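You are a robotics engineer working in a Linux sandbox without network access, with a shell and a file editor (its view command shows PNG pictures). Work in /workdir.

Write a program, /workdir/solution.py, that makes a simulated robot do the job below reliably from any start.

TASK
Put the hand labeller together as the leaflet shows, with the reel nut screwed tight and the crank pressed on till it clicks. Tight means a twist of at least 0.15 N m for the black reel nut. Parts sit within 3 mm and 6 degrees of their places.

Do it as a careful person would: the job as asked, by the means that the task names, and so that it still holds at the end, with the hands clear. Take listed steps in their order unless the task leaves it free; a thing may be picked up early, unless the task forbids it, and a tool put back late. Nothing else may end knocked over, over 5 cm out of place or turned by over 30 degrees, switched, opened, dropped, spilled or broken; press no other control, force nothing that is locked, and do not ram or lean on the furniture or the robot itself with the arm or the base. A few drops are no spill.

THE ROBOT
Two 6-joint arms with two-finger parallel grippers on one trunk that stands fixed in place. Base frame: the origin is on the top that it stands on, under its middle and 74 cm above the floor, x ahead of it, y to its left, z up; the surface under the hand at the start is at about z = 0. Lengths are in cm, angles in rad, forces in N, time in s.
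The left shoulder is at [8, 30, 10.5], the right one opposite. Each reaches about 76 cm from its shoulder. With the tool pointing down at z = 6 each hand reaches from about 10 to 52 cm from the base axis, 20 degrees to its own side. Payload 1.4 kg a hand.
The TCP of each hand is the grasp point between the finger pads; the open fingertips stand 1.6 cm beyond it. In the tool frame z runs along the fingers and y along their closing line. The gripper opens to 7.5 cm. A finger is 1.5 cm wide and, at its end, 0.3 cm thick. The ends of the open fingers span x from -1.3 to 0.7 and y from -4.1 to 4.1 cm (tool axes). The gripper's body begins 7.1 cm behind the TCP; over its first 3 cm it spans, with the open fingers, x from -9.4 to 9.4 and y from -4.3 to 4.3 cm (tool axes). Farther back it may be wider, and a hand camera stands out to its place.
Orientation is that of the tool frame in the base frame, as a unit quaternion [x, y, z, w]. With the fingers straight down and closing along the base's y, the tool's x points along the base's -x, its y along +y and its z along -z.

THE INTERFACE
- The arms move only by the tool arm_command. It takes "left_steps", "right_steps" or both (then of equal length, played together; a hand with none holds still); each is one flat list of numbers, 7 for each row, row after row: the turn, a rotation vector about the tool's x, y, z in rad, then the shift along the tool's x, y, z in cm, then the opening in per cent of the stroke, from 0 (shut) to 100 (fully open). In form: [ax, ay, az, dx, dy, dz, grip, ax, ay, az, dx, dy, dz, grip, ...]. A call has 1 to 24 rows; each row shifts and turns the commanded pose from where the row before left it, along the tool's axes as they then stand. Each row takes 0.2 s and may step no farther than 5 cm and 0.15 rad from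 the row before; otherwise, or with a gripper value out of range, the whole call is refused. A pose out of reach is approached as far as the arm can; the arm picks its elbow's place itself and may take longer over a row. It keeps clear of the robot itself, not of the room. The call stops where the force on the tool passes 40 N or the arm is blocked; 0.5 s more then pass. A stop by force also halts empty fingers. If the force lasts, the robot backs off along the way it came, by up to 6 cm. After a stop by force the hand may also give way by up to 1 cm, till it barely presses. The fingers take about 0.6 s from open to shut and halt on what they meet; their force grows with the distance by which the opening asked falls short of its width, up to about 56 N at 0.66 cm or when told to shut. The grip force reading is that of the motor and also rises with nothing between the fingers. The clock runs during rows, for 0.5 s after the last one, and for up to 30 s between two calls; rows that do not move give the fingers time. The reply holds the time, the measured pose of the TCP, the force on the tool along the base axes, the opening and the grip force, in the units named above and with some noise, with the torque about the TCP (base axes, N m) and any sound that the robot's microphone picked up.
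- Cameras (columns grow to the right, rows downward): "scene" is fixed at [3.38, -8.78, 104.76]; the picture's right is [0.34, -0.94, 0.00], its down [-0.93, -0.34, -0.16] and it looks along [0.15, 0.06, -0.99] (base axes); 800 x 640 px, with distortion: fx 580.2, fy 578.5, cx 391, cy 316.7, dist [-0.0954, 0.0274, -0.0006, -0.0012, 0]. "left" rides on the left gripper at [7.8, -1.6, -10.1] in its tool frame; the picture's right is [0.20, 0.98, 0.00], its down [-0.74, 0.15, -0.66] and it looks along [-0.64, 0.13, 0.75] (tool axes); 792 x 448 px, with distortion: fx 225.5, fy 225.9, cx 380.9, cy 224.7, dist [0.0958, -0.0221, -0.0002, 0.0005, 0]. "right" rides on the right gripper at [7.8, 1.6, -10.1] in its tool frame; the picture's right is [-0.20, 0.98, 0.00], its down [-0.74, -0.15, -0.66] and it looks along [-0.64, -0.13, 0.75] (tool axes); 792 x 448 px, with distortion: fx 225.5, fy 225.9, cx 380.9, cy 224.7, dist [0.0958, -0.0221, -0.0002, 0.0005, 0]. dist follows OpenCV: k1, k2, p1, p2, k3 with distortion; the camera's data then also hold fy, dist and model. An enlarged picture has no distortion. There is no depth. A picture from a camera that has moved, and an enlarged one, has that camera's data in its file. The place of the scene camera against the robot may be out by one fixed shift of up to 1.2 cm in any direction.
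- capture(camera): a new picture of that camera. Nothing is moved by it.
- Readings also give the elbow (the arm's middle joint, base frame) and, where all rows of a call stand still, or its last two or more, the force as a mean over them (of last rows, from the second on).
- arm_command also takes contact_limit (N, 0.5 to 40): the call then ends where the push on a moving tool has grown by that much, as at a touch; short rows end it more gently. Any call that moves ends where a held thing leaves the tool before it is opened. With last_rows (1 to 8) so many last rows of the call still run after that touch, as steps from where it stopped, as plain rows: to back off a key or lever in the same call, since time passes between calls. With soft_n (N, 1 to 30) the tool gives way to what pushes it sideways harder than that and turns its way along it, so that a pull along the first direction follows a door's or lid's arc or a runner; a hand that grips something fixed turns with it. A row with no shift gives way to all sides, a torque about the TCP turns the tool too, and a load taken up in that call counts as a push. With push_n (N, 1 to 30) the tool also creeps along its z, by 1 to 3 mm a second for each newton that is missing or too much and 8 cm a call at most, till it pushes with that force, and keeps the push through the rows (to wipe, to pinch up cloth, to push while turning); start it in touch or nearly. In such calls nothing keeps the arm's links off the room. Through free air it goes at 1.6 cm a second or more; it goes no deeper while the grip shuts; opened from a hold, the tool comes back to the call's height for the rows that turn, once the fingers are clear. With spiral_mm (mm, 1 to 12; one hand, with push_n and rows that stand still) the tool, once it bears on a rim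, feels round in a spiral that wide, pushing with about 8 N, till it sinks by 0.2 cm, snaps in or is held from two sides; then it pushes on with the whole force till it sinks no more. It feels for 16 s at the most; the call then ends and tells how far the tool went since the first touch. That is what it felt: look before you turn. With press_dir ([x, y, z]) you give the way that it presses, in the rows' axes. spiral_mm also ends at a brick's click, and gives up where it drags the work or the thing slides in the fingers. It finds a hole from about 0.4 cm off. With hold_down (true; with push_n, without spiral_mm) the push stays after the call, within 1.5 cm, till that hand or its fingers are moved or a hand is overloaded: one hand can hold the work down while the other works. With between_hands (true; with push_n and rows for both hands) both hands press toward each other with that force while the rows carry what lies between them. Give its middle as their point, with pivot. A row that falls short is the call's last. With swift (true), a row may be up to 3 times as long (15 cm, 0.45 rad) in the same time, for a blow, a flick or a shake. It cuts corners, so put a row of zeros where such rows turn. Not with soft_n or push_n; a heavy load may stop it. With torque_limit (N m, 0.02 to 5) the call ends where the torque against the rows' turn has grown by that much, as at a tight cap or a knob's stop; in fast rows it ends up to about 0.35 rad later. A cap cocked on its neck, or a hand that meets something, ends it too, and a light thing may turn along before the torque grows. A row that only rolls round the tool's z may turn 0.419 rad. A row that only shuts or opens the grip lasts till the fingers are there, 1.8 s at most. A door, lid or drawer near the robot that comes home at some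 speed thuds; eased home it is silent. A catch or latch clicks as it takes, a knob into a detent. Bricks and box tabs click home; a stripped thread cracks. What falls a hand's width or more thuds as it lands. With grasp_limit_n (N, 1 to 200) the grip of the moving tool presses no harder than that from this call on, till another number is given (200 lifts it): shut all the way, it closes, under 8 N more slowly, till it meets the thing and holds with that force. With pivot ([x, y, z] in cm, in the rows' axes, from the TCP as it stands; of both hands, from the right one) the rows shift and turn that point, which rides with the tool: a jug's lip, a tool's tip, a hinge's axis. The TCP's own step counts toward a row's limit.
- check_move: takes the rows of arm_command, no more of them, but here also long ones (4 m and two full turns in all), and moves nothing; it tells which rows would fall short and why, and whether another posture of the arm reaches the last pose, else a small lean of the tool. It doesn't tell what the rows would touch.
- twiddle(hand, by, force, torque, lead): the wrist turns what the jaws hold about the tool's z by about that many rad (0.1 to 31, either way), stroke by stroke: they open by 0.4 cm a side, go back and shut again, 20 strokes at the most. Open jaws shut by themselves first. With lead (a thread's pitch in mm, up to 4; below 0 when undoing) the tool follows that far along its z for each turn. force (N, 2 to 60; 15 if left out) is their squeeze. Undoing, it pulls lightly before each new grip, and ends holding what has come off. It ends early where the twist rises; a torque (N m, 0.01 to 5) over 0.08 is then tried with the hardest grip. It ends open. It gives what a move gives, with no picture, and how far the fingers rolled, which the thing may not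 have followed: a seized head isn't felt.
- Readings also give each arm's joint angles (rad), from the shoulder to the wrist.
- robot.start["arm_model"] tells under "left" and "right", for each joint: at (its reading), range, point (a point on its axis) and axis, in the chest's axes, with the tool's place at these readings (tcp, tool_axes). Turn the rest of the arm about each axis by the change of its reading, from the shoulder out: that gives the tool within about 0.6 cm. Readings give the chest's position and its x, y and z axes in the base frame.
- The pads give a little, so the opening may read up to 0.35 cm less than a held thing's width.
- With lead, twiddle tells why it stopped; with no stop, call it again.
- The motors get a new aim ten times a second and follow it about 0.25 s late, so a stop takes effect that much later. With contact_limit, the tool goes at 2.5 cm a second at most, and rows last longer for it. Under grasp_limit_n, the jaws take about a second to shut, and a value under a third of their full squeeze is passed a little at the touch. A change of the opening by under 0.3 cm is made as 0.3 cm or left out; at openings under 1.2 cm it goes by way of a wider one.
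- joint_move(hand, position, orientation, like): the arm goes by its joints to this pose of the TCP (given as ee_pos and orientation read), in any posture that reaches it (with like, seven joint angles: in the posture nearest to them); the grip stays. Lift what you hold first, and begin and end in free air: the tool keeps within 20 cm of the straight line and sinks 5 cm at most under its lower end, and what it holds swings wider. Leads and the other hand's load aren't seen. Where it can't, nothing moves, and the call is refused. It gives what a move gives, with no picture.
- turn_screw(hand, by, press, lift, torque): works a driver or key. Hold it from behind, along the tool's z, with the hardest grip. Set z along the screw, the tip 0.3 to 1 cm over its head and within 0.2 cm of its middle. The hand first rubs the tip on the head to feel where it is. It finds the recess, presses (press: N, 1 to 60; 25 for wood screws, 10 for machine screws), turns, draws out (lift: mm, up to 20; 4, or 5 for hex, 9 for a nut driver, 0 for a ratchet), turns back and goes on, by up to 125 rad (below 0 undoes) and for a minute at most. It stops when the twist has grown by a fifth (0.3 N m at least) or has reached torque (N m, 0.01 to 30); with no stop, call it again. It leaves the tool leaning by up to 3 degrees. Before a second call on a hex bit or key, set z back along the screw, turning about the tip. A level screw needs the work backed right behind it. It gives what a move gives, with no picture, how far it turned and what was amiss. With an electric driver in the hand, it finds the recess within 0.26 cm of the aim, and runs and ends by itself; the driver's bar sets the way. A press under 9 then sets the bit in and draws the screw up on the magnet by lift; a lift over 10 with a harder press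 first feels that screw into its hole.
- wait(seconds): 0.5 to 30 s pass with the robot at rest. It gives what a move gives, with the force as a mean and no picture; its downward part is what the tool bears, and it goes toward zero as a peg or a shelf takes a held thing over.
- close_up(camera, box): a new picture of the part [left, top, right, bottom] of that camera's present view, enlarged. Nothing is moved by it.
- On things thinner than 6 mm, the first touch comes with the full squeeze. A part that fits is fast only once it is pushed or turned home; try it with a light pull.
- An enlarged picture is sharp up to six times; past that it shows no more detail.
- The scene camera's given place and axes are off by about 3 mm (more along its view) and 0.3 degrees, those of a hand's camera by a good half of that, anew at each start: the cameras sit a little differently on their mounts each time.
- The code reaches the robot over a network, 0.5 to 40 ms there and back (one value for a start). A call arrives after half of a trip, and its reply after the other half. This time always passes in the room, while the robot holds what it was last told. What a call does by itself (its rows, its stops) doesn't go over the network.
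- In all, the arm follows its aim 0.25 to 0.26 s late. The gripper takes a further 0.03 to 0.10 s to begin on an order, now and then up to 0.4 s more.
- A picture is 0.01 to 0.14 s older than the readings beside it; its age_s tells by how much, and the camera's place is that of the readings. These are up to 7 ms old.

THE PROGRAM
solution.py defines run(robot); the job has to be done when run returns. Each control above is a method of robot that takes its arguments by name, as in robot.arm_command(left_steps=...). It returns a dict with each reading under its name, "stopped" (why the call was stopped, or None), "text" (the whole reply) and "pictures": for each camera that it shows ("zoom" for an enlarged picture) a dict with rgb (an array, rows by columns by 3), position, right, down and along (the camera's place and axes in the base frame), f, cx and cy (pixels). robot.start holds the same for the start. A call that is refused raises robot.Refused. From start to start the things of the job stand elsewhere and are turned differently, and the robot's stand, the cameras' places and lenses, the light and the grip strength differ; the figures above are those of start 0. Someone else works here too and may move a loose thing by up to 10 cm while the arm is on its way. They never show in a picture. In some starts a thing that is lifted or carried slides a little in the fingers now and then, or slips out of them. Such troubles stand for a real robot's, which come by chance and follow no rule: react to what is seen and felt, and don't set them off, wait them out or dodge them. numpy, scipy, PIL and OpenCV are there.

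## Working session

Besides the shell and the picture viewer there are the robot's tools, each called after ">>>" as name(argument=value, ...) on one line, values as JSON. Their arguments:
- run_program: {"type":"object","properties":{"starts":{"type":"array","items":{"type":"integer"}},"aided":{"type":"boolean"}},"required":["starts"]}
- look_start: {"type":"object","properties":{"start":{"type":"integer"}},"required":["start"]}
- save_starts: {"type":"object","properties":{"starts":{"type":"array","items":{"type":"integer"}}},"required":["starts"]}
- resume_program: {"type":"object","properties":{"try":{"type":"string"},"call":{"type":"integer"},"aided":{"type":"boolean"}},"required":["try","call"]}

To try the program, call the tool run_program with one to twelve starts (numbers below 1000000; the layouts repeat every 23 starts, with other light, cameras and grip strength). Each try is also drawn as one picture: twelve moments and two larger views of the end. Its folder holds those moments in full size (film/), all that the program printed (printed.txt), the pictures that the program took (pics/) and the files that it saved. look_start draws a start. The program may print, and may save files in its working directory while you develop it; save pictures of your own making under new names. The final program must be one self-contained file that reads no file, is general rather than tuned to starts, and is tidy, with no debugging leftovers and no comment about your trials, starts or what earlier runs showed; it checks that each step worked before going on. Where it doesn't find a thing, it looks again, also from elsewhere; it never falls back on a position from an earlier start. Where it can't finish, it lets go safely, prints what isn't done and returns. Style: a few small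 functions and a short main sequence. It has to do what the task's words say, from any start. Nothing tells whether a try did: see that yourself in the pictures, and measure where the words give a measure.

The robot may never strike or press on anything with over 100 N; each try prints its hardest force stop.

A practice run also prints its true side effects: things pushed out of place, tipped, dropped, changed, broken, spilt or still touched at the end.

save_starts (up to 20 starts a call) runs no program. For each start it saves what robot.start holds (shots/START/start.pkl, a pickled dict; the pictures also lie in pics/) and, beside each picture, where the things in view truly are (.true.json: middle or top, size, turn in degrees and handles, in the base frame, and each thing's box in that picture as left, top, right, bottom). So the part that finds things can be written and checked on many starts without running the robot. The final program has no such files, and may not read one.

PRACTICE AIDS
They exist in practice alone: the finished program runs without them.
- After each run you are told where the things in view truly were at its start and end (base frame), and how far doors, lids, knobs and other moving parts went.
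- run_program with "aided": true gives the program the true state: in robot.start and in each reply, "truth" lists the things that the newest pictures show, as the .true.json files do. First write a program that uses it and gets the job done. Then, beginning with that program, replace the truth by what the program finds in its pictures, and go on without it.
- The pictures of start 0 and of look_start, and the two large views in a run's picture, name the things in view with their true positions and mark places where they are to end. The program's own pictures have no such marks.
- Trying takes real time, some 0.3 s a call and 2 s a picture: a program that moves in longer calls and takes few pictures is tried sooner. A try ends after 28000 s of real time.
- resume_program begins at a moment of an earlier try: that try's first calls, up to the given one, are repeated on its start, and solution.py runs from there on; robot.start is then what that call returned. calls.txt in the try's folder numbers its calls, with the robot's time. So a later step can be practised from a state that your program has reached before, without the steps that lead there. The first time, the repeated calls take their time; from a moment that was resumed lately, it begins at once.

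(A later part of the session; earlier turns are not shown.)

View /workdir/pics/s.png

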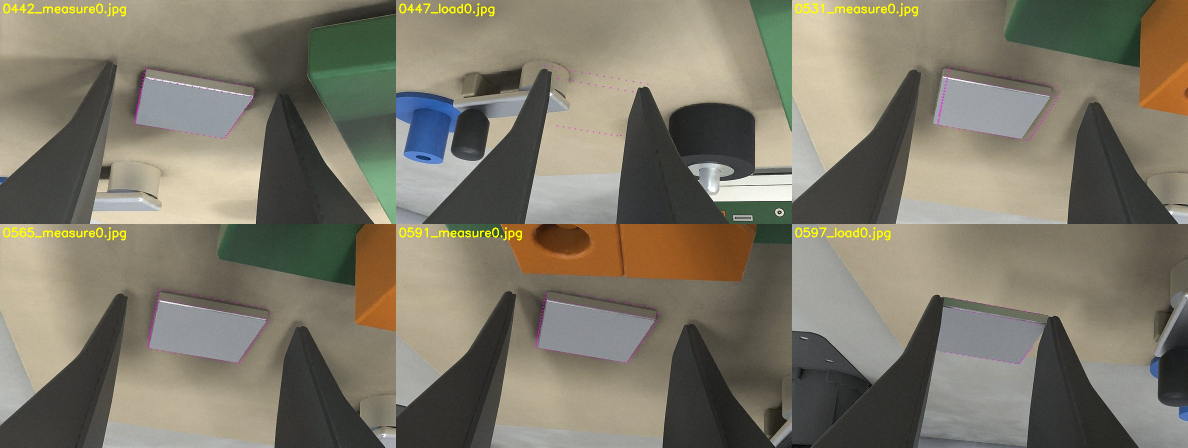

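```bash
cd /workdir; wc -l dev/*.py
```

```text
    83 dev/a_geometry.py
   121 dev/b2_parts.py
    86 dev/b_shapes.py
    43 dev/ba.py
     6 dev/build.py
   101 dev/c_arm.py
     2 dev/core.py
   202 dev/d_vision.py
   140 dev/dbg.py
   148 dev/e_finding.py
    17 dev/ed.py
   194 dev/f_arm.py
    21 dev/fit_arm_error.py
    42 dev/fit_finger.py
    43 dev/fit_parts.py
   181 dev/g_bench.py
   129 dev/h_travel.py
   127 dev/i_survey.py
   149 dev/j_plan.py
   242 dev/k_steps.py
   121 dev/l_finish.py
    66 dev/lib0.py
    20 dev/lib1.py
    77 dev/m_main.py
    28 dev/plan_test.py
    21 dev/sheet.py
    11 dev/show.py
    21 dev/summ.py
    15 dev/surv.py
  2457 total
```

```bash
cd /workdir; cat dev/b2_parts.py; cat dev/j_plan.py
```

```text
# ---------------------------------------------------------------- the labeller, its board and the leaflet

def pin(at, radius, top):
    return lathe([(radius, 1.2), (radius, top - 0.35), (radius - 0.12, top)], at, sides=20, weight=2.0)


def flanged(radius, thickness, boss, height, hole):
    return [drum(radius, 0, thickness), drum(boss, thickness, height), bore(hole, 0, height)]


def rounded(radius, low, high, rounding, at):
    corner = [(rounding * (1 - np.sin(a)), rounding * (1 - np.cos(a))) for a in np.linspace(0, np.pi / 2, 4)]
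    return lathe([(radius - r, z) for r, rise in corner for z in (low + rise, high - rise)], at, sides=24)


def flip(height):
    return pose((0, 0, height), np.pi * X)


BOARD_TOP, BASE_FOOT, BASE_TOP = 0.8, 1.1, 1.2
SPINDLE, DRUM_PIN, SPOOL_PIN, SLOT = (-7.8, 1.2), (6.8, 3.0), (0.0, 4.2), (3.6, -4.0)
ROLLER_PINS, NEST_PINS = ((0.4, -1.8), (-3.6, -5.2)), ((7.8, -4.8), (10.6, -4.8))
PLATE_STAND = pose((6, 11, BOARD_TOP))
SPINS = spin(Z, np.arange(24) * 15 * DEG)
ONLY = np.eye(4)[None]

BOARD = [box((-33, 33), (-15, 15), (0, BOARD_TOP)), box((3.8, 8.2), (10.2, 11.8), (BOARD_TOP, 1.6)),
         box((26.35, 27.15), (-1.5, 0.5), (BOARD_TOP, 2.0))]
BASE = [box((-13, 13), (-7.5, 7.5), (0, BASE_TOP), 0.15), drum(0.5, BASE_TOP, 4.9, SPINDLE, sides=20, weight=2.0),
        lathe([(0.4, 4.9), (0.4, 6.25), (0.28, 6.6)], SPINDLE, sides=20, weight=2.0), pin(DRUM_PIN, 0.5, 3.9),
        pin(SPOOL_PIN, 0.4, 4.5), *(pin(at, 0.3, 4.4) for at in ROLLER_PINS), *(pin(at, 0.3, 2.5) for at in NEST_PINS),
        box((1.6, 5.6), (-4.65, -3.35), (BASE_TOP, 2.27), weight=2.0),
        box((2.05, 5.15), (-4.2, -3.8), (BASE_TOP, 2.27), weight=2.0, inner=True)]
LEAFLET = [Solid([(x, y, z) for x in (-21, 21) for y, z in ((-9.8, 0.15), (5.4, 26.5), (5.7, 26.35), (-9.5, 0))]),
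           Solid([(x, y, z) for x in (-20, 20) for y, z in ((-9, 0), (5.7, 25.5), (9.7, 0))], weight=0)]
SURROUNDINGS = [box((57, 90), (-70, 70), (0, 90)), box((-90, -60), (-70, 70), (0, 25))]


class Kind:
    """What is known of a kind of part, in its own frame (origin under its middle, z up as it is fitted).

    colour is that of the first solid; the best of its grips comes first;
    rests are the turns (degrees about x and y) in which it can lie; twins are the poses that look alike.
    """

    def __init__(self, name, shape, colour, grips, rests, twins=SPINS):
        self.name, self.shape, self.colour, self.grips, self.twins = name, shape, np.array(colour, float), grips, twins
        self.points = np.vstack([solid.points for solid in shape if not solid.inner])
        self.middle = (self.points.min(0) + self.points.max(0)) / 2
        self.radius = norm(self.points - self.middle, axis=1).max()
        self.round = len(twins) >= len(SPINS)
        self.rests = [self.resting(x, y) for x, y in rests]
        self.tumbles = [self.resting(x, y) for x in range(0, 181 if self.round else 360, 26)
                        for y in ([0] if self.round else range(-78, 79, 26)) if x % 52 == 0 or abs(y) < 60]
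        grid = np.stack(np.meshgrid(*(np.arange(low + 0.1, high, 0.3) for low, high in
                                      zip(self.points.min(0), self.points.max(0)))), -1).reshape(-1, 3)
        body, bores = (np.any([s.distance(grid) < 0 for s in shape if s.inner == inner], 0) for inner in (False, True))
        self.filling = grid[body & ~bores]

    def resting(self, about_x, about_y):
        """The pose in which the part, turned by so many degrees, lies over the origin."""
        turn = spin(X, about_x * DEG) @ spin(Y, about_y * DEG)
        return pose(-np.r_[place(turn, self.middle)[:2], place(turn, self.points)[:, 2].min()]) @ turn


def grip(point, width, headings=(0,), depths=(1.0, 1.3), tilt=0):
    """A point to take between the pads, the width there, and the hand's headings (degrees, about the part's z
    tilted so many degrees about its y) and distances from it."""
    return pose(point, tilt * DEG * Y), width, headings, depths


def either_way_up(twins, height):
    return np.concatenate([twins, flip(height) @ twins])


ROLLER = Kind("white roller", [drum(0.9, 0, 2.8), bore(0.33, 0, 2.8)], (245, 240, 215),
              [grip((0, 0, 1.6), 1.8)], [(0, 0), (90, 0)], either_way_up(SPINS, 2.8))
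NEST = Kind("orange nest",
            [box((-2.2, 2.2), (-1.45, -0.05), (0, 1.6)), *(bore(0.35, 0, 1.6, (x, -0.75)) for x in (-1.4, 1.4)),
             *(prism([(0, -0.05), (0, 0.2), (1.2 * s, 1.45), (2.2 * s, 1.45), (2.2 * s, -0.05)], 0, 1.6)
               for s in (-1, 1))],
            (212, 126, 58), [grip((0, -0.2, 0.95), 4.4, [90, 270])], [(0, 0), (90, 0), (-90, 0), (0, 90), (0, -90)],
            np.array([np.eye(4), pose((0, 0, 1.6), np.pi * Y)]))
PLATE = Kind("peel plate", [box((-1.5, 1.5), (-0.15, 0.15), (0, 3.4))], (170, 170, 160),
             [grip((0, 0, 2.5), 0.3, [0, 180]), grip((0, 0, 2.7), 3.0, [90, 270], (1.55, 1.85, 2.1)),
              grip((0.6, 0, 1.7), 3.4, [90], (1.55, 1.85), 90)], [(90, 0)], either_way_up(SPINS[::12], 3.4))
PLATE.tumbles = [PLATE.resting(x, y) for x in (18, 42, 66) for y in (0, 45, 90, 135)]
HUB = Kind("grey hub", flanged(4.2, 0.3, 1.2, 2.6, 0.53), (140, 141, 133),
           [grip((0, 0, 1.6), 2.4)], [(0, 0), (142.5, 0), (180, 0)])
ROLL = Kind("label roll", [drum(2.9, 0, 2.2), bore(1.45, 0, 2.2), bore(1.25, 0, 2.2)], (232, 222, 180),
            [grip((0, 0, 1.15), 5.8)], [(0, 0), (90, 0)], either_way_up(SPINS, 2.2))
COVER = Kind("red cover", flanged(4.2, 0.26, 1.2, 1.4, 0.53), (190, 88, 76),
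             [grip((0, 0, 1.15), 2.4)], [(0, 0), (180, 0)])
NUT = Kind("black nut", [drum(1.3, 0.18, 1.3), drum(0.8, 0, 0.18), bore(0.433, 0, 1.3)], (60, 60, 56),
           [grip((0, 0, 0.9), 2.6)], [(0, 0), (90, 0), (180, 0)])
SPOOL = Kind("blue spool", flanged(2.6, 0.3, 1.1, 2.9, 0.43), (49, 80, 127),
             [grip((0, 0, 1.8), 2.2)], [(0, 0), (120, 0), (180, 0)])
DRUM = Kind("black drum",
            [drum(2.2, 0.1, 2.7), drum(1.2, 0, 2.8), lathe([(0.5, 2.8), (0.5, 3.65), (0.38, 4.0)], sides=20)],
            (51, 51, 47), [grip((0, 0, 3.5), 1.0), grip((0, 0, 1.5), 4.4)], [(0, 0), (90, 0), (144, 0)])
CRANK = Kind("crank", [rounded(0.8, 1.8, 4.0, 0.3, (3.8, 0)), box((-1.1, 4.6), (-0.85, 0.85), (1.2, 1.7), 0.15),
                       drum(1.1, 0, 1.2), bore(0.53, 0, 1.2)], (55, 55, 52),
             [grip((0, 0, 0.85), 2.2, [0, 180]), grip((1.75, 0, 1.4), 5.7, [90, 270]),
              grip((3.8, 0, 3.0), 1.6, range(0, 360, 30))], [(94, 0), (-94, 0), (0, 0)], ONLY)
WOOD, GREEN, TABLE = np.array([(160, 145, 115), (82, 117, 80), (188, 184, 168)], float)


class Step:
    """A step of the leaflet: the part, its seat in the base's frame, and how far above that it meets what takes it."""

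    def __init__(self, kind, over, height, entry):
        self.kind, self.seat, self.travel = kind, pose((*over, height)), entry - height


JOB = [*(Step(ROLLER, at, BASE_TOP, 4.4) for at in ROLLER_PINS), Step(NEST, (9.2, -4.05), BASE_TOP, 2.5),
       Step(PLATE, SLOT, BASE_TOP, 2.27), Step(HUB, SPINDLE, BASE_TOP, 6.6), Step(ROLL, SPINDLE, 1.5, 3.8),
       Step(COVER, SPINDLE, 3.8, 6.6), Step(NUT, SPINDLE, 5.95, 6.6), Step(SPOOL, SPOOL_PIN, BASE_TOP, 4.5),
       Step(DRUM, DRUM_PIN, BASE_TOP, 3.9), Step(CRANK, DRUM_PIN, 4.1, 5.2)]
NUT_SEAT, CRANK_SEAT = pose((*SPINDLE, 5.2)), pose((*DRUM_PIN, 4.0))


# ---------------------------------------------------------------- choosing how to take and put a part

APPROACH, SPARE_OPENING = 5.0, 1.5


def lifted(tool, height):
    return pose(height * Z) @ tool


class Grasp:
    """A tool pose in a part's frame, with the part's width between the pads."""

    def __init__(self, tool, width, cost):
        self.tool, self.width, self.cost = tool, width, cost


@functools.cache
def grasps_of(kind):
    leans = [0] + [side * lean for lean in (10, 20, 30, 38, 45, 52, 59, 70, 82, 94, 110, 135) for side in (1, -1)]
    grasps = [Grasp(frame @ pointing((0, 0, 0), heading * DEG, lean * DEG) @ pose(-depth * Z), width,
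                    2.5 * rank + 3 * (depth - depths[0]) + min(abs(lean) / 30, 1.5))
              for rank, (frame, width, headings, depths) in enumerate(kind.grips)
              for heading, lean, depth in itertools.product(headings, leans, depths)]
    body = [(kind.shape, np.eye(4))]
    return [g for g in grasps if gaps(carried(g.tool, hand_balls(g.width + 0.4, 1)), body).min() > 0.05]


def pokes(leans):
    """Tool poses with the shut fingertips on the origin."""
    return [Grasp(pointing((0, 0, 0), heading, lean * DEG) @ pose((-0.5 * np.sign(lean), 0, -1.58)), -SPARE_OPENING,
                  lean / 4 + RANDOM.uniform()) for heading in np.arange(24) * 15 * DEG for lean in leans]


class Stances:
    """What it costs an arm to come straight down on a part at any of its poses, with each grasp.

    The costs begin with what the joints' limits tell. Two checks follow on demand: the room around the hand,
    and, near the robot's body, the robot's own word.
    """

    def __init__(self, arm, poses, grasps, height, bodies, extra=0.0):
        self.arm, self.poses, self.grasps, self.bodies = arm, poses, grasps, bodies
        tools = poses @ np.array([grasp.tool for grasp in grasps])[:, None]
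        self.q, margin = arm.model.solve(np.array([lifted(tools, share * height) for share in (0, 0.4, 1)]))
        margin, tilt = margin.min(0), angle_between(tools[..., :3, 2], -Z)
        strain = 0.15 / np.maximum(margin, 0.01) + tilt ** 2 + 0.1 * np.sum(self.q[0, ..., 4:] ** 2, -1)
        self.costs = np.where((margin > 0.03) & (tilt < 62 * DEG), strain + extra, np.inf)
        self.unchecked = np.full(self.costs.shape, 2)

    def best(self, grasp):
        return self.poses[self.costs[grasp].argmin()]

    def confirm(self, grasp):
        """Whether the cheapest stance with a grasp has its whole cost already; if not, its next check is made."""
        at = grasp, self.costs[grasp].argmin()
        q, width = self.q[::-1, at[0], at[1]], min(self.grasps[grasp].width + SPARE_OPENING, STROKE)
        if self.unchecked[at] == 0:
            return True
        if self.unchecked[at] == 1:
            self.costs[at] += 0 if self.arm.may_take(q) else np.inf
            self.unchecked[at] = 0
            return False
        *room, own = clearances(self.arm, q, self.bodies, width)
        crowding = 2 * np.sum(np.maximum(0.6 - np.array(room), 0) ** 2)
        crowding += 100 * max(0, 0.08 - min(room)) + 2 * max(0, 1.5 - own)
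        self.costs[at] += crowding if min(room) > -0.25 and own > -2.2 else np.inf
        self.unchecked[at] = min(own + 1.4, *room[1:len(Bench.ROOM)]) < 2.9
        return False


def cheapest(*places, limit=np.inf):
    """Cost, arm's index and grasp's index of the cheapest way to serve all places (each: Stances for each arm)."""
    own = np.array([grasp.cost for grasp in places[0][0].grasps])
    while True:
        totals = own + sum(np.array([stances.costs.min(1) for stances in place]) for place in places)
        arm, grasp = np.unravel_index(totals.argmin(), totals.shape)
        if totals[arm, grasp] >= limit:
            return np.inf, arm, grasp
        if all(place[arm].confirm(grasp) for place in places):
            return totals[arm, grasp], arm, grasp


class Goal:
    """Where a part is to go: on a level surface, or (with the step of the job) on the base."""

    def __init__(self, bench, kind, at=None, step=None):
        self.kind, self.step, self.extra = kind, step, 0.0
        self.poses, self.height = (bench.base @ step.seat if step else at) @ kind.twins, APPROACH - 2
        if step:
            near = [s for s in bench.machine() if norm(s.middle[:2] - step.seat[:2, 3]) < kind.radius + 1]
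            self.height = max(s.points[:, 2].max() for s in near + BASE[:1]) + 1.5 - step.seat[2, 3]
        if step and kind is CRANK:
            self.poses, self.extra = self.poses[0] @ SPINS, 1.0 * (np.arange(len(SPINS)) > 0)
        if step and kind is PLATE:
            self.extra = 6.0 * (np.arange(len(self.poses)) > 0)

    def stances(self, arm, grasps, bodies):
        leans = np.array([[angle_between(grasp.tool[:3, 2], -Z)] for grasp in grasps])
        upright = 60 * leans if self.step and self.kind is NUT else 0
        return Stances(arm, self.poses, grasps, self.height, bodies, self.extra + upright)


def free_poses(bench, kind, rests, bodies):
    """Poses in which a part could rest for a while in these ways, clear of everything, the handiest first."""
    spots = np.array([(x, y, 0.0) for x in range(12, 46, 3) for y in range(-42, 43, 3) if x > 20 or abs(y) < 16])
    ring = (kind.radius + 1) * SPINS[::3, :3, 0]
    for spot in spots[np.argsort(norm(spots - (28, 0, 0), axis=1) + RANDOM.uniform(0, 20, len(spots)))]:
        levels = bench.ground(spot + ring)
        spot[2] = levels.max()
        if levels.min() == spot[2] <= BOARD_TOP:
            balls = np.column_stack([spot + np.vstack([ring, 0.4 * ring]) + 1.3 * Z, np.zeros(16)])
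            if np.sum(gaps(balls, bodies) < 2.2) <= 2:
                for rest, heading in itertools.product(rests, SPINS[::3]):
                    if heading[0, 0] == 1 or not (kind.round and rest[2, 2] == 1):
                        yield pose(spot) @ heading @ rest


def plan(bench, things, step, shunned):
    """The thing, arm, grasp and goal of the next move, if any: to the seat if that goes well, else by way of a halt."""
    grasps, moves = grasps_of(step.kind), []
    for thing in things:
        rooms = {arm: bench.bodies(arm, thing, parked=True) for arm in bench.arms}
        twins = ONLY if thing.kind is PLATE and thing.at[2, 2] > 0.9 else thing.kind.twins  # the plate keeps its front
        takes = [Stances(arm, thing.at @ twins, grasps, APPROACH, bodies) for arm, bodies in rooms.items()]
        for arm, tool in shunned:
            tools = takes[0].poses @ np.array([grasp.tool for grasp in grasps])[:, None]
            takes[bench.arms.index(arm)].costs += 3 * (norm((tools - tool)[..., :3, :] * (3, 3, 3, 1), axis=(2, 3)) < 2)
        seat = Goal(bench, step.kind, step=step)
        puts = [seat.stances(arm, grasps, bodies) for arm, bodies in rooms.items()]
        moves.append((*cheapest(takes, puts), thing, takes, seat))
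        limit = min(move[0] for move in moves) - 5
        if limit > 3 and cheapest(takes)[0] < np.inf:
            for at in itertools.islice(free_poses(bench, step.kind, step.kind.rests[:2], bench.bodies(but=thing)), 250):
                halt = Goal(bench, step.kind, at)
                between = [halt.stances(arm, grasps, bodies) for arm, bodies in rooms.items()]
                first = cheapest(takes, between, limit=limit)
                if first[0] < np.inf:
                    rest = min(cheapest(between, puts, limit=limit - first[0])[0], 55 + norm(at[:2, 3] - (28, 0)))
                    if first[0] + rest < limit:
                        limit = first[0] + rest
                        moves.append((limit + 5, *first[1:], thing, takes, halt))
    cost, arm, grasp, thing, takes, goal = min(moves, key=lambda move: move[0])
    if cost == np.inf:
        return None
    thing.at = takes[arm].best(grasp)
    note("plan", step.kind.name, f"cost {cost:.1f}", bench.arms[arm].hand, "lean", round(angle_between(grasps[grasp].tool[:3, 2], -Z) / DEG), "grip", grasps[grasp].width, "seat" if goal.step else "HALT " + fmt(goal.poses[0]), "tilt", round(angle_between((thing.at @ grasps[grasp].tool)[:3, 2], -Z) / DEG))  # DEV
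    return thing, bench.arms[arm], grasps[grasp], goal
```

```bash
cd /workdir; cat dev/k_steps.py
```

```text
# ---------------------------------------------------------------- taking a part and putting it on

def sight_load(arm, view):
    """See how the held part sits between the fingers."""
    kind, tool = arm.held.kind, view.tool
    axes, lever = np.kron(np.eye(2), tool[:3, :3]), Z - arm.first_hold[:3, 3]
    still = spread((0.01, 0.015, 0.015), (0.05, 0.03, 0.08), lever)
    slid = spread((0.04, 0.2, 0.1), (0.4, 0.04, 0.4), lever)
    plain, free = (track([view], kind, tool @ arm.first_hold, axes @ doubt @ axes.T) for doubt in (still, slid))
    found = likelier(plain, free)
    note("load", f"plain {plain.score:.2f} free {free.score:.2f} seen {found.seen:.0f} w {arm.width}", "plain", gap(arm.first_hold, inv(tool) @ plain.at).round(2), "free", gap(arm.first_hold, inv(tool) @ free.at).round(2), true_near(kind, place(found.at, kind.middle)))  # DEV
    picture("load", [view], [(kind.shape, found.at)])  # DEV
    arm.hold = inv(tool) @ found.at
    if found is free:
        arm.first_hold = arm.hold


def sight_on_pin(bench, arm, thing, at, askew=False):
    """Fit a part that sits on a pin, at a height that isn't known well; with askew it may also sit askew."""
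    kind = thing.kind
    view = look_at(arm, kind, at, 2).behind([(bench.machine(but=thing), bench.base, 0.05)])
    found = track([view], kind, at, spread((0.03, 0.03, 0.1), (0.08, 0.08, 0.5)))
    note("on pin", kind.name, f"{found.score:.2f}", gap(at, found.at).round(2), true_near(kind, place(found.at, kind.middle)))  # DEV
    if askew and found.score < 0.6:
        free = track([view], kind, at, spread(0.25, 0.4, at[:3, :3] @ kind.middle))
        note("askew", f"{free.score:.2f} merit {found.merit:.1f} {free.merit:.1f} length {free.length:.0f}", gap(at, free.at).round(2))  # DEV
        found = likelier(found, free)
    picture("pin", [view], [(kind.shape, found.at)])  # DEV
    return found


def hover(bench, arm, tool, width):
    """Bring the hand, open for this width, to above a pose."""
    park(bench, bench.other(arm))
    arm.opening = min(width + SPARE_OPENING, STROKE)
    travel(bench, arm, arm.model.solve(lifted(tool, APPROACH))[0])


def take(bench, arm, thing, grasp):
    """Grip a loose part, guided by the hand's camera, and lift it; False if it lies otherwise than planned."""
    hover(bench, arm, thing.at @ grasp.tool, grasp.width)
    guess, views = thing.at, []
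    for height, closeness in ((APPROACH, 2.0), (2.2, 0.2), (0, 0.1)):
        arm.settle(lifted(thing.at @ grasp.tool, height), closeness)
        views.append(look_at(arm, thing.kind, thing.at))
        if not measure(bench, views, thing, guess, thing.kind.rests * (height == APPROACH)):
            bench.strike_off(thing)
            raise Trouble(f"the {thing.kind.name} isn't where it was")
        room = clearances(arm, arm.model.solve(thing.at @ grasp.tool)[0], bench.bodies(but=thing))[:-1].min()
        if norm(gap(guess @ grasp.tool, thing.at @ grasp.tool) * (4, 4, 4, 1, 1, 0.5)) > 1.2 or room < -0.3:
            return False
    arm.settle(thing.at @ grasp.tool, 0.15)
    by_edges = thing.kind is PLATE and grasp.width > 1 and abs(thing.at[2, 2]) < 0.8
    if by_edges and lower(arm, lifted(arm.tool, -0.8), 6) > 0.2:
        arm.press(2)  # the fingertips have to reach as far past the thin edges as they can
    arm.grip(0, grasp_limit_n=15 if grasp.width > 4 and thing.kind.round else 55 if grasp.width < 0.5 else 35)
    shift = gap(inv(grasp.tool), inv(arm.tool) @ thing.at)
    note("gripped", arm.width, arm.reply[arm.hand + "_grasp_force"], shift.round(2))  # DEV
    if not 0.75 * grasp.width - 0.08 < arm.width < grasp.width + 0.2:
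        bench.strike_off(thing)
        raise Trouble(f"the {thing.kind.name} isn't between the fingers as it should be")
    bench.loose.remove(thing)
    arm.held, arm.held_width, arm.misses = thing, arm.width, 0
    arm.hold = arm.first_hold = nudge(inv(grasp.tool), shift * (0, 1, 0, 1, 0, 1))
    rise(arm, APPROACH)
    sight_load(arm, look_at(arm, thing.kind, arm.tool @ arm.hold))
    return True


def let_go(arm):
    """Open the fingers and take them straight up."""
    arm.held = None
    arm.grip(arm.width + SPARE_OPENING + 0.1)
    rise(arm, APPROACH)


def lower(arm, goal, limit=8):
    """Go down to a pose for as long as that gains something; gives the height that is left."""
    before, left = np.inf, gap(goal, arm.tool)[5]
    while left > 0.1 and before - left > 0.15:
        stopped = arm.glide(lifted(goal, -0.2), 0.5, contact_limit=limit)
        before, left = left, gap(goal, arm.tool)[5]
        note("down", limit, bool(stopped), gap(goal, arm.tool).round(2), arm.reply[arm.hand + "_force"])  # DEV
        if left > 0.1 and not stopped:
            rise(arm, left)  # the command has run ahead of the soft arm by this much
            note("eased", gap(goal, arm.tool).round(2), arm.reply[arm.hand + "_force"])  # DEV
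    return left


def carrying_stances(bench, arm, goal):
    """The stances for putting the held part at a goal; None if there is none."""
    stances = goal.stances(arm, [Grasp(inv(arm.hold), arm.width, 0)], bench.bodies(arm))
    return stances if cheapest([stances])[0] < np.inf else None


def bring(bench, arm, goal):
    """Carry the held part to above its goal; gives the pose that it is to have there."""
    stances = carrying_stances(bench, arm, goal)
    if not stances:
        raise Trouble(f"the {goal.kind.name} can't be put there as it is held")
    travel(bench, arm, arm.model.solve(lifted(stances.best(0) @ inv(arm.hold), goal.height))[0])
    return stances.best(0)


def set_aside(bench, arm, goal=None):
    """Put the held part down at a goal, or else on any free spot: so that it rests or, failing that, to tip over."""
    thing, kind = arm.held, arm.held.kind
    tipping = sorted(kind.rests + kind.tumbles, key=lambda rest: (rest @ kind.twins @ inv(arm.hold))[:, 2, 2].min())
    goals = (Goal(bench, kind, at) for rests in (kind.rests[:2], [lifted(rest, 1) for rest in tipping[:3]])
             for at in itertools.islice(free_poses(bench, kind, rests, bench.bodies()), 300))
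    goal = next((g for g in itertools.chain([goal], goals) if g and carrying_stances(bench, arm, g)), None)
    if not goal:
        return False
    at = bring(bench, arm, goal)
    air = place(at, kind.points)[:, 2].min() - bench.ground(at[:3, 3])
    sight_load(arm, look_at(arm, kind, arm.tool @ arm.hold))
    arm.settle(lifted(at @ inv(arm.hold), 0.6), 0.2)
    thing.at, thing.doubtful = lifted(at, -air), air > 0.5
    note("aside", kind.name, round(air, 1), fmt(at))  # DEV
    lower(arm, thing.at @ inv(arm.hold), 6)
    let_go(arm)
    bench.loose.append(thing)
    return True


def aim(bench, arm, seat):
    """Look at the base and the held part; gives the tool's pose for the part to be at seat (in the base's frame)."""
    kind = arm.held.kind
    middles = [place(at, kind.middle) for at in (arm.tool @ arm.hold, bench.base @ seat)]
    near = np.vstack([around(middle, kind.radius + 0.5) for middle in middles])
    views = [arm.look(place(bench.base, BASE[0].points * 1.1)), arm.look(near)]
    sight_load(arm, views[1])
    base = bench.sight_base(arm, views)
    return arm.tool @ base @ seat @ inv(arm.hold)


def corner_first(arm, home, slot, depth):
    """Dip a corner of the held plate into its slot, probing from side to side, and right it at the slot's end."""
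    def tool(corner, along, across, height, tilt=18):
        return corner @ pose((along, across, depth + height), tilt * DEG * Y) @ inv(corner) @ home

    def ease(corner):
        tilted = tool(corner, 0, 0, 0)
        return min(arm.model.solve(tilted)[1], 0.08) - 0.01 * tilted[2, 2]

    corner = max(slot @ SPINS[::12] @ pose(1.5 * X), key=ease)
    for across in 0.06 * np.array([0, 1, -1, 2, -2, 3, -3, 0, 4, -4]):
        arm.settle(tool(corner, -0.6, across, 0.25), 0.12)
        if lower(arm, tool(corner, -0.6, across, -0.6), 6) < 0.25:
            across = (inv(corner) @ arm.tool @ inv(home) @ corner)[1, 3]
            righting = (0.1, -0.5, 15), (0.4, -0.35, 10), (0.4, -0.3, 3), (0.35, -0.4, 0), (0, -0.55, 0)
            way = [tool(corner, along, across, height, tilt) for along, height, tilt in righting]
            arm.follow(arm.model.solve(np.array(way))[0], 0.25)
            note("corner", round(across, 2), gap(way[-1], arm.tool).round(2), arm.reply[arm.hand + "_force"])  # DEV
            return True
    return False


def insert(bench, arm, goal):
    """Put the held part on its seat, aiming anew and a little wider each time that it catches, and see that it sits."""
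    thing, depth = arm.held, goal.step.travel
    seat = inv(bench.base) @ bring(bench, arm, goal)
    home = aim(bench, arm, seat)
    for attempt in range(9):
        arm.settle(lifted(home, depth + 0.5), 0.15)
        short = -0.13 * home[:3, 2] * (1, 1, 0)  # a leaning hand slides forward as it presses
        home = pose(short + 0.022 * attempt * spin(Z, 2.4 * attempt)[:3, 0]) @ aim(bench, arm, seat)
        if thing.kind is not PLATE:
            arm.settle(lifted(home, depth + 0.3), 0.06)
        elif not corner_first(arm, home, home @ arm.hold @ inv(seat) @ goal.step.seat, depth):
            continue
        if lower(arm, home) < max(depth - 1.5, 0.55 if thing.kind is CRANK else 0.3):
            break
    else:
        raise Trouble(f"the {thing.kind.name} doesn't go on")
    let_go(arm)
    for arm in itertools.chain([arm], stations(bench, place(bench.base @ seat, thing.kind.middle), 2)):
        found = sight_on_pin(bench, arm, thing, bench.base @ seat, askew=True)
        height, tilt = gap(bench.base @ seat, found.at)[5], angle_between(found.at[:3, 2], seat[:3, 2])
        sits = -0.45 < height < 0.25 and tilt < 6 * DEG
        if sits and found.score > 0.55:
            break
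    if found.score < 0.35 or not sits:
        bench.loose += [Thing(thing.kind, found.at)] if found.score > 0.35 else []
        raise Trouble(f"the {thing.kind.name} doesn't sit on its place")
    bench.fitted.append(Thing(thing.kind, seat))


def shove(bench, thing):
    """Push a part that can't be taken where it lies a little way toward more room."""
    points, others = place(thing.at, thing.kind.filling), bench.bodies(but=thing)
    balls, ways, grasps = np.pad(points + 0.3 * Z, ((0, 0), (0, 1))), SPINS[:, :3, 0], pokes((0, 15, 30, 45))
    room = np.array([[gaps(balls + np.r_[far * way, 0], others) for far in range(4)] for way in ways])
    blocked = (room < np.minimum(room[:, :1], 0) - 0.15).any((1, 2))
    costs = np.sum((3 - room[:, -1]) ** 2, 1) + 100 * blocked + 2 * ways @ unit(thing.middle - 28 * X)
    for way in ways[np.argsort(costs + RANDOM.uniform(0, 6, len(ways)))]:
        start = thing.middle + (((points - thing.middle) @ way).min() - 1.3) * way
        start[2] = max(points[:, 2].min(), bench.ground(thing.middle)) + 0.15
        ends = [[Stances(arm, pose(at)[None], grasps, APPROACH, bench.bodies(arm, but, parked=True))
                 for arm in bench.arms] for at, but in ((start, None), (start + 3.5 * way, thing))]
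        cost, index, poke = cheapest(*ends, limit=40)
        if cost < np.inf:
            arm, poke = bench.arms[index], grasps[poke]
            note("shove", arm.hand, round(cost, 1), start.round(1), way.round(1))  # DEV
            hover(bench, arm, pose(start) @ poke.tool, poke.width)
            if lower(arm, pose(start) @ poke.tool, 6) < 0.6:
                arm.glide(pose(3.5 * way) @ arm.tool, 0.5, contact_limit=12)
                thing.at = pose(2.5 * way) @ thing.at
            thing.doubtful = True
            return rise(arm, APPROACH)
    raise Trouble(f"the {thing.kind.name} can't be taken where it lies")


def fetch(bench, step, shunned):
    """Take a step's part, or bring it to lie so that it can be taken better; grasps that were tried are shunned."""
    move = plan(bench, locate(bench, step.kind), step, shunned)
    if not move:
        for thing in bench.known(step.kind):
            thing.doubtful = True
        move = plan(bench, locate(bench, step.kind), step, shunned)
    if not move:
        return shove(bench, bench.known(step.kind)[0])
    thing, arm, grasp, goal = move
    shunned.append((arm, thing.at @ grasp.tool))
    if not take(bench, arm, thing, grasp):
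        shunned.pop()
    elif not goal.step:
        set_aside(bench, arm, goal)


def put_on(bench, step, shunned):
    """Fetch a step's part, regripping it where that is needed, and put it on its seat."""
    for _ in range(8):
        arm, seat = next((arm for arm in bench.arms if arm.held), None), Goal(bench, step.kind, step=step)
        if not arm:
            fetch(bench, step, shunned)
        elif arm.misses < 2 and carrying_stances(bench, arm, seat) or not set_aside(bench, arm):
            arm.misses += 1
            return insert(bench, arm, seat)
    raise Trouble(f"the {step.kind.name} can't be brought to its place")
```

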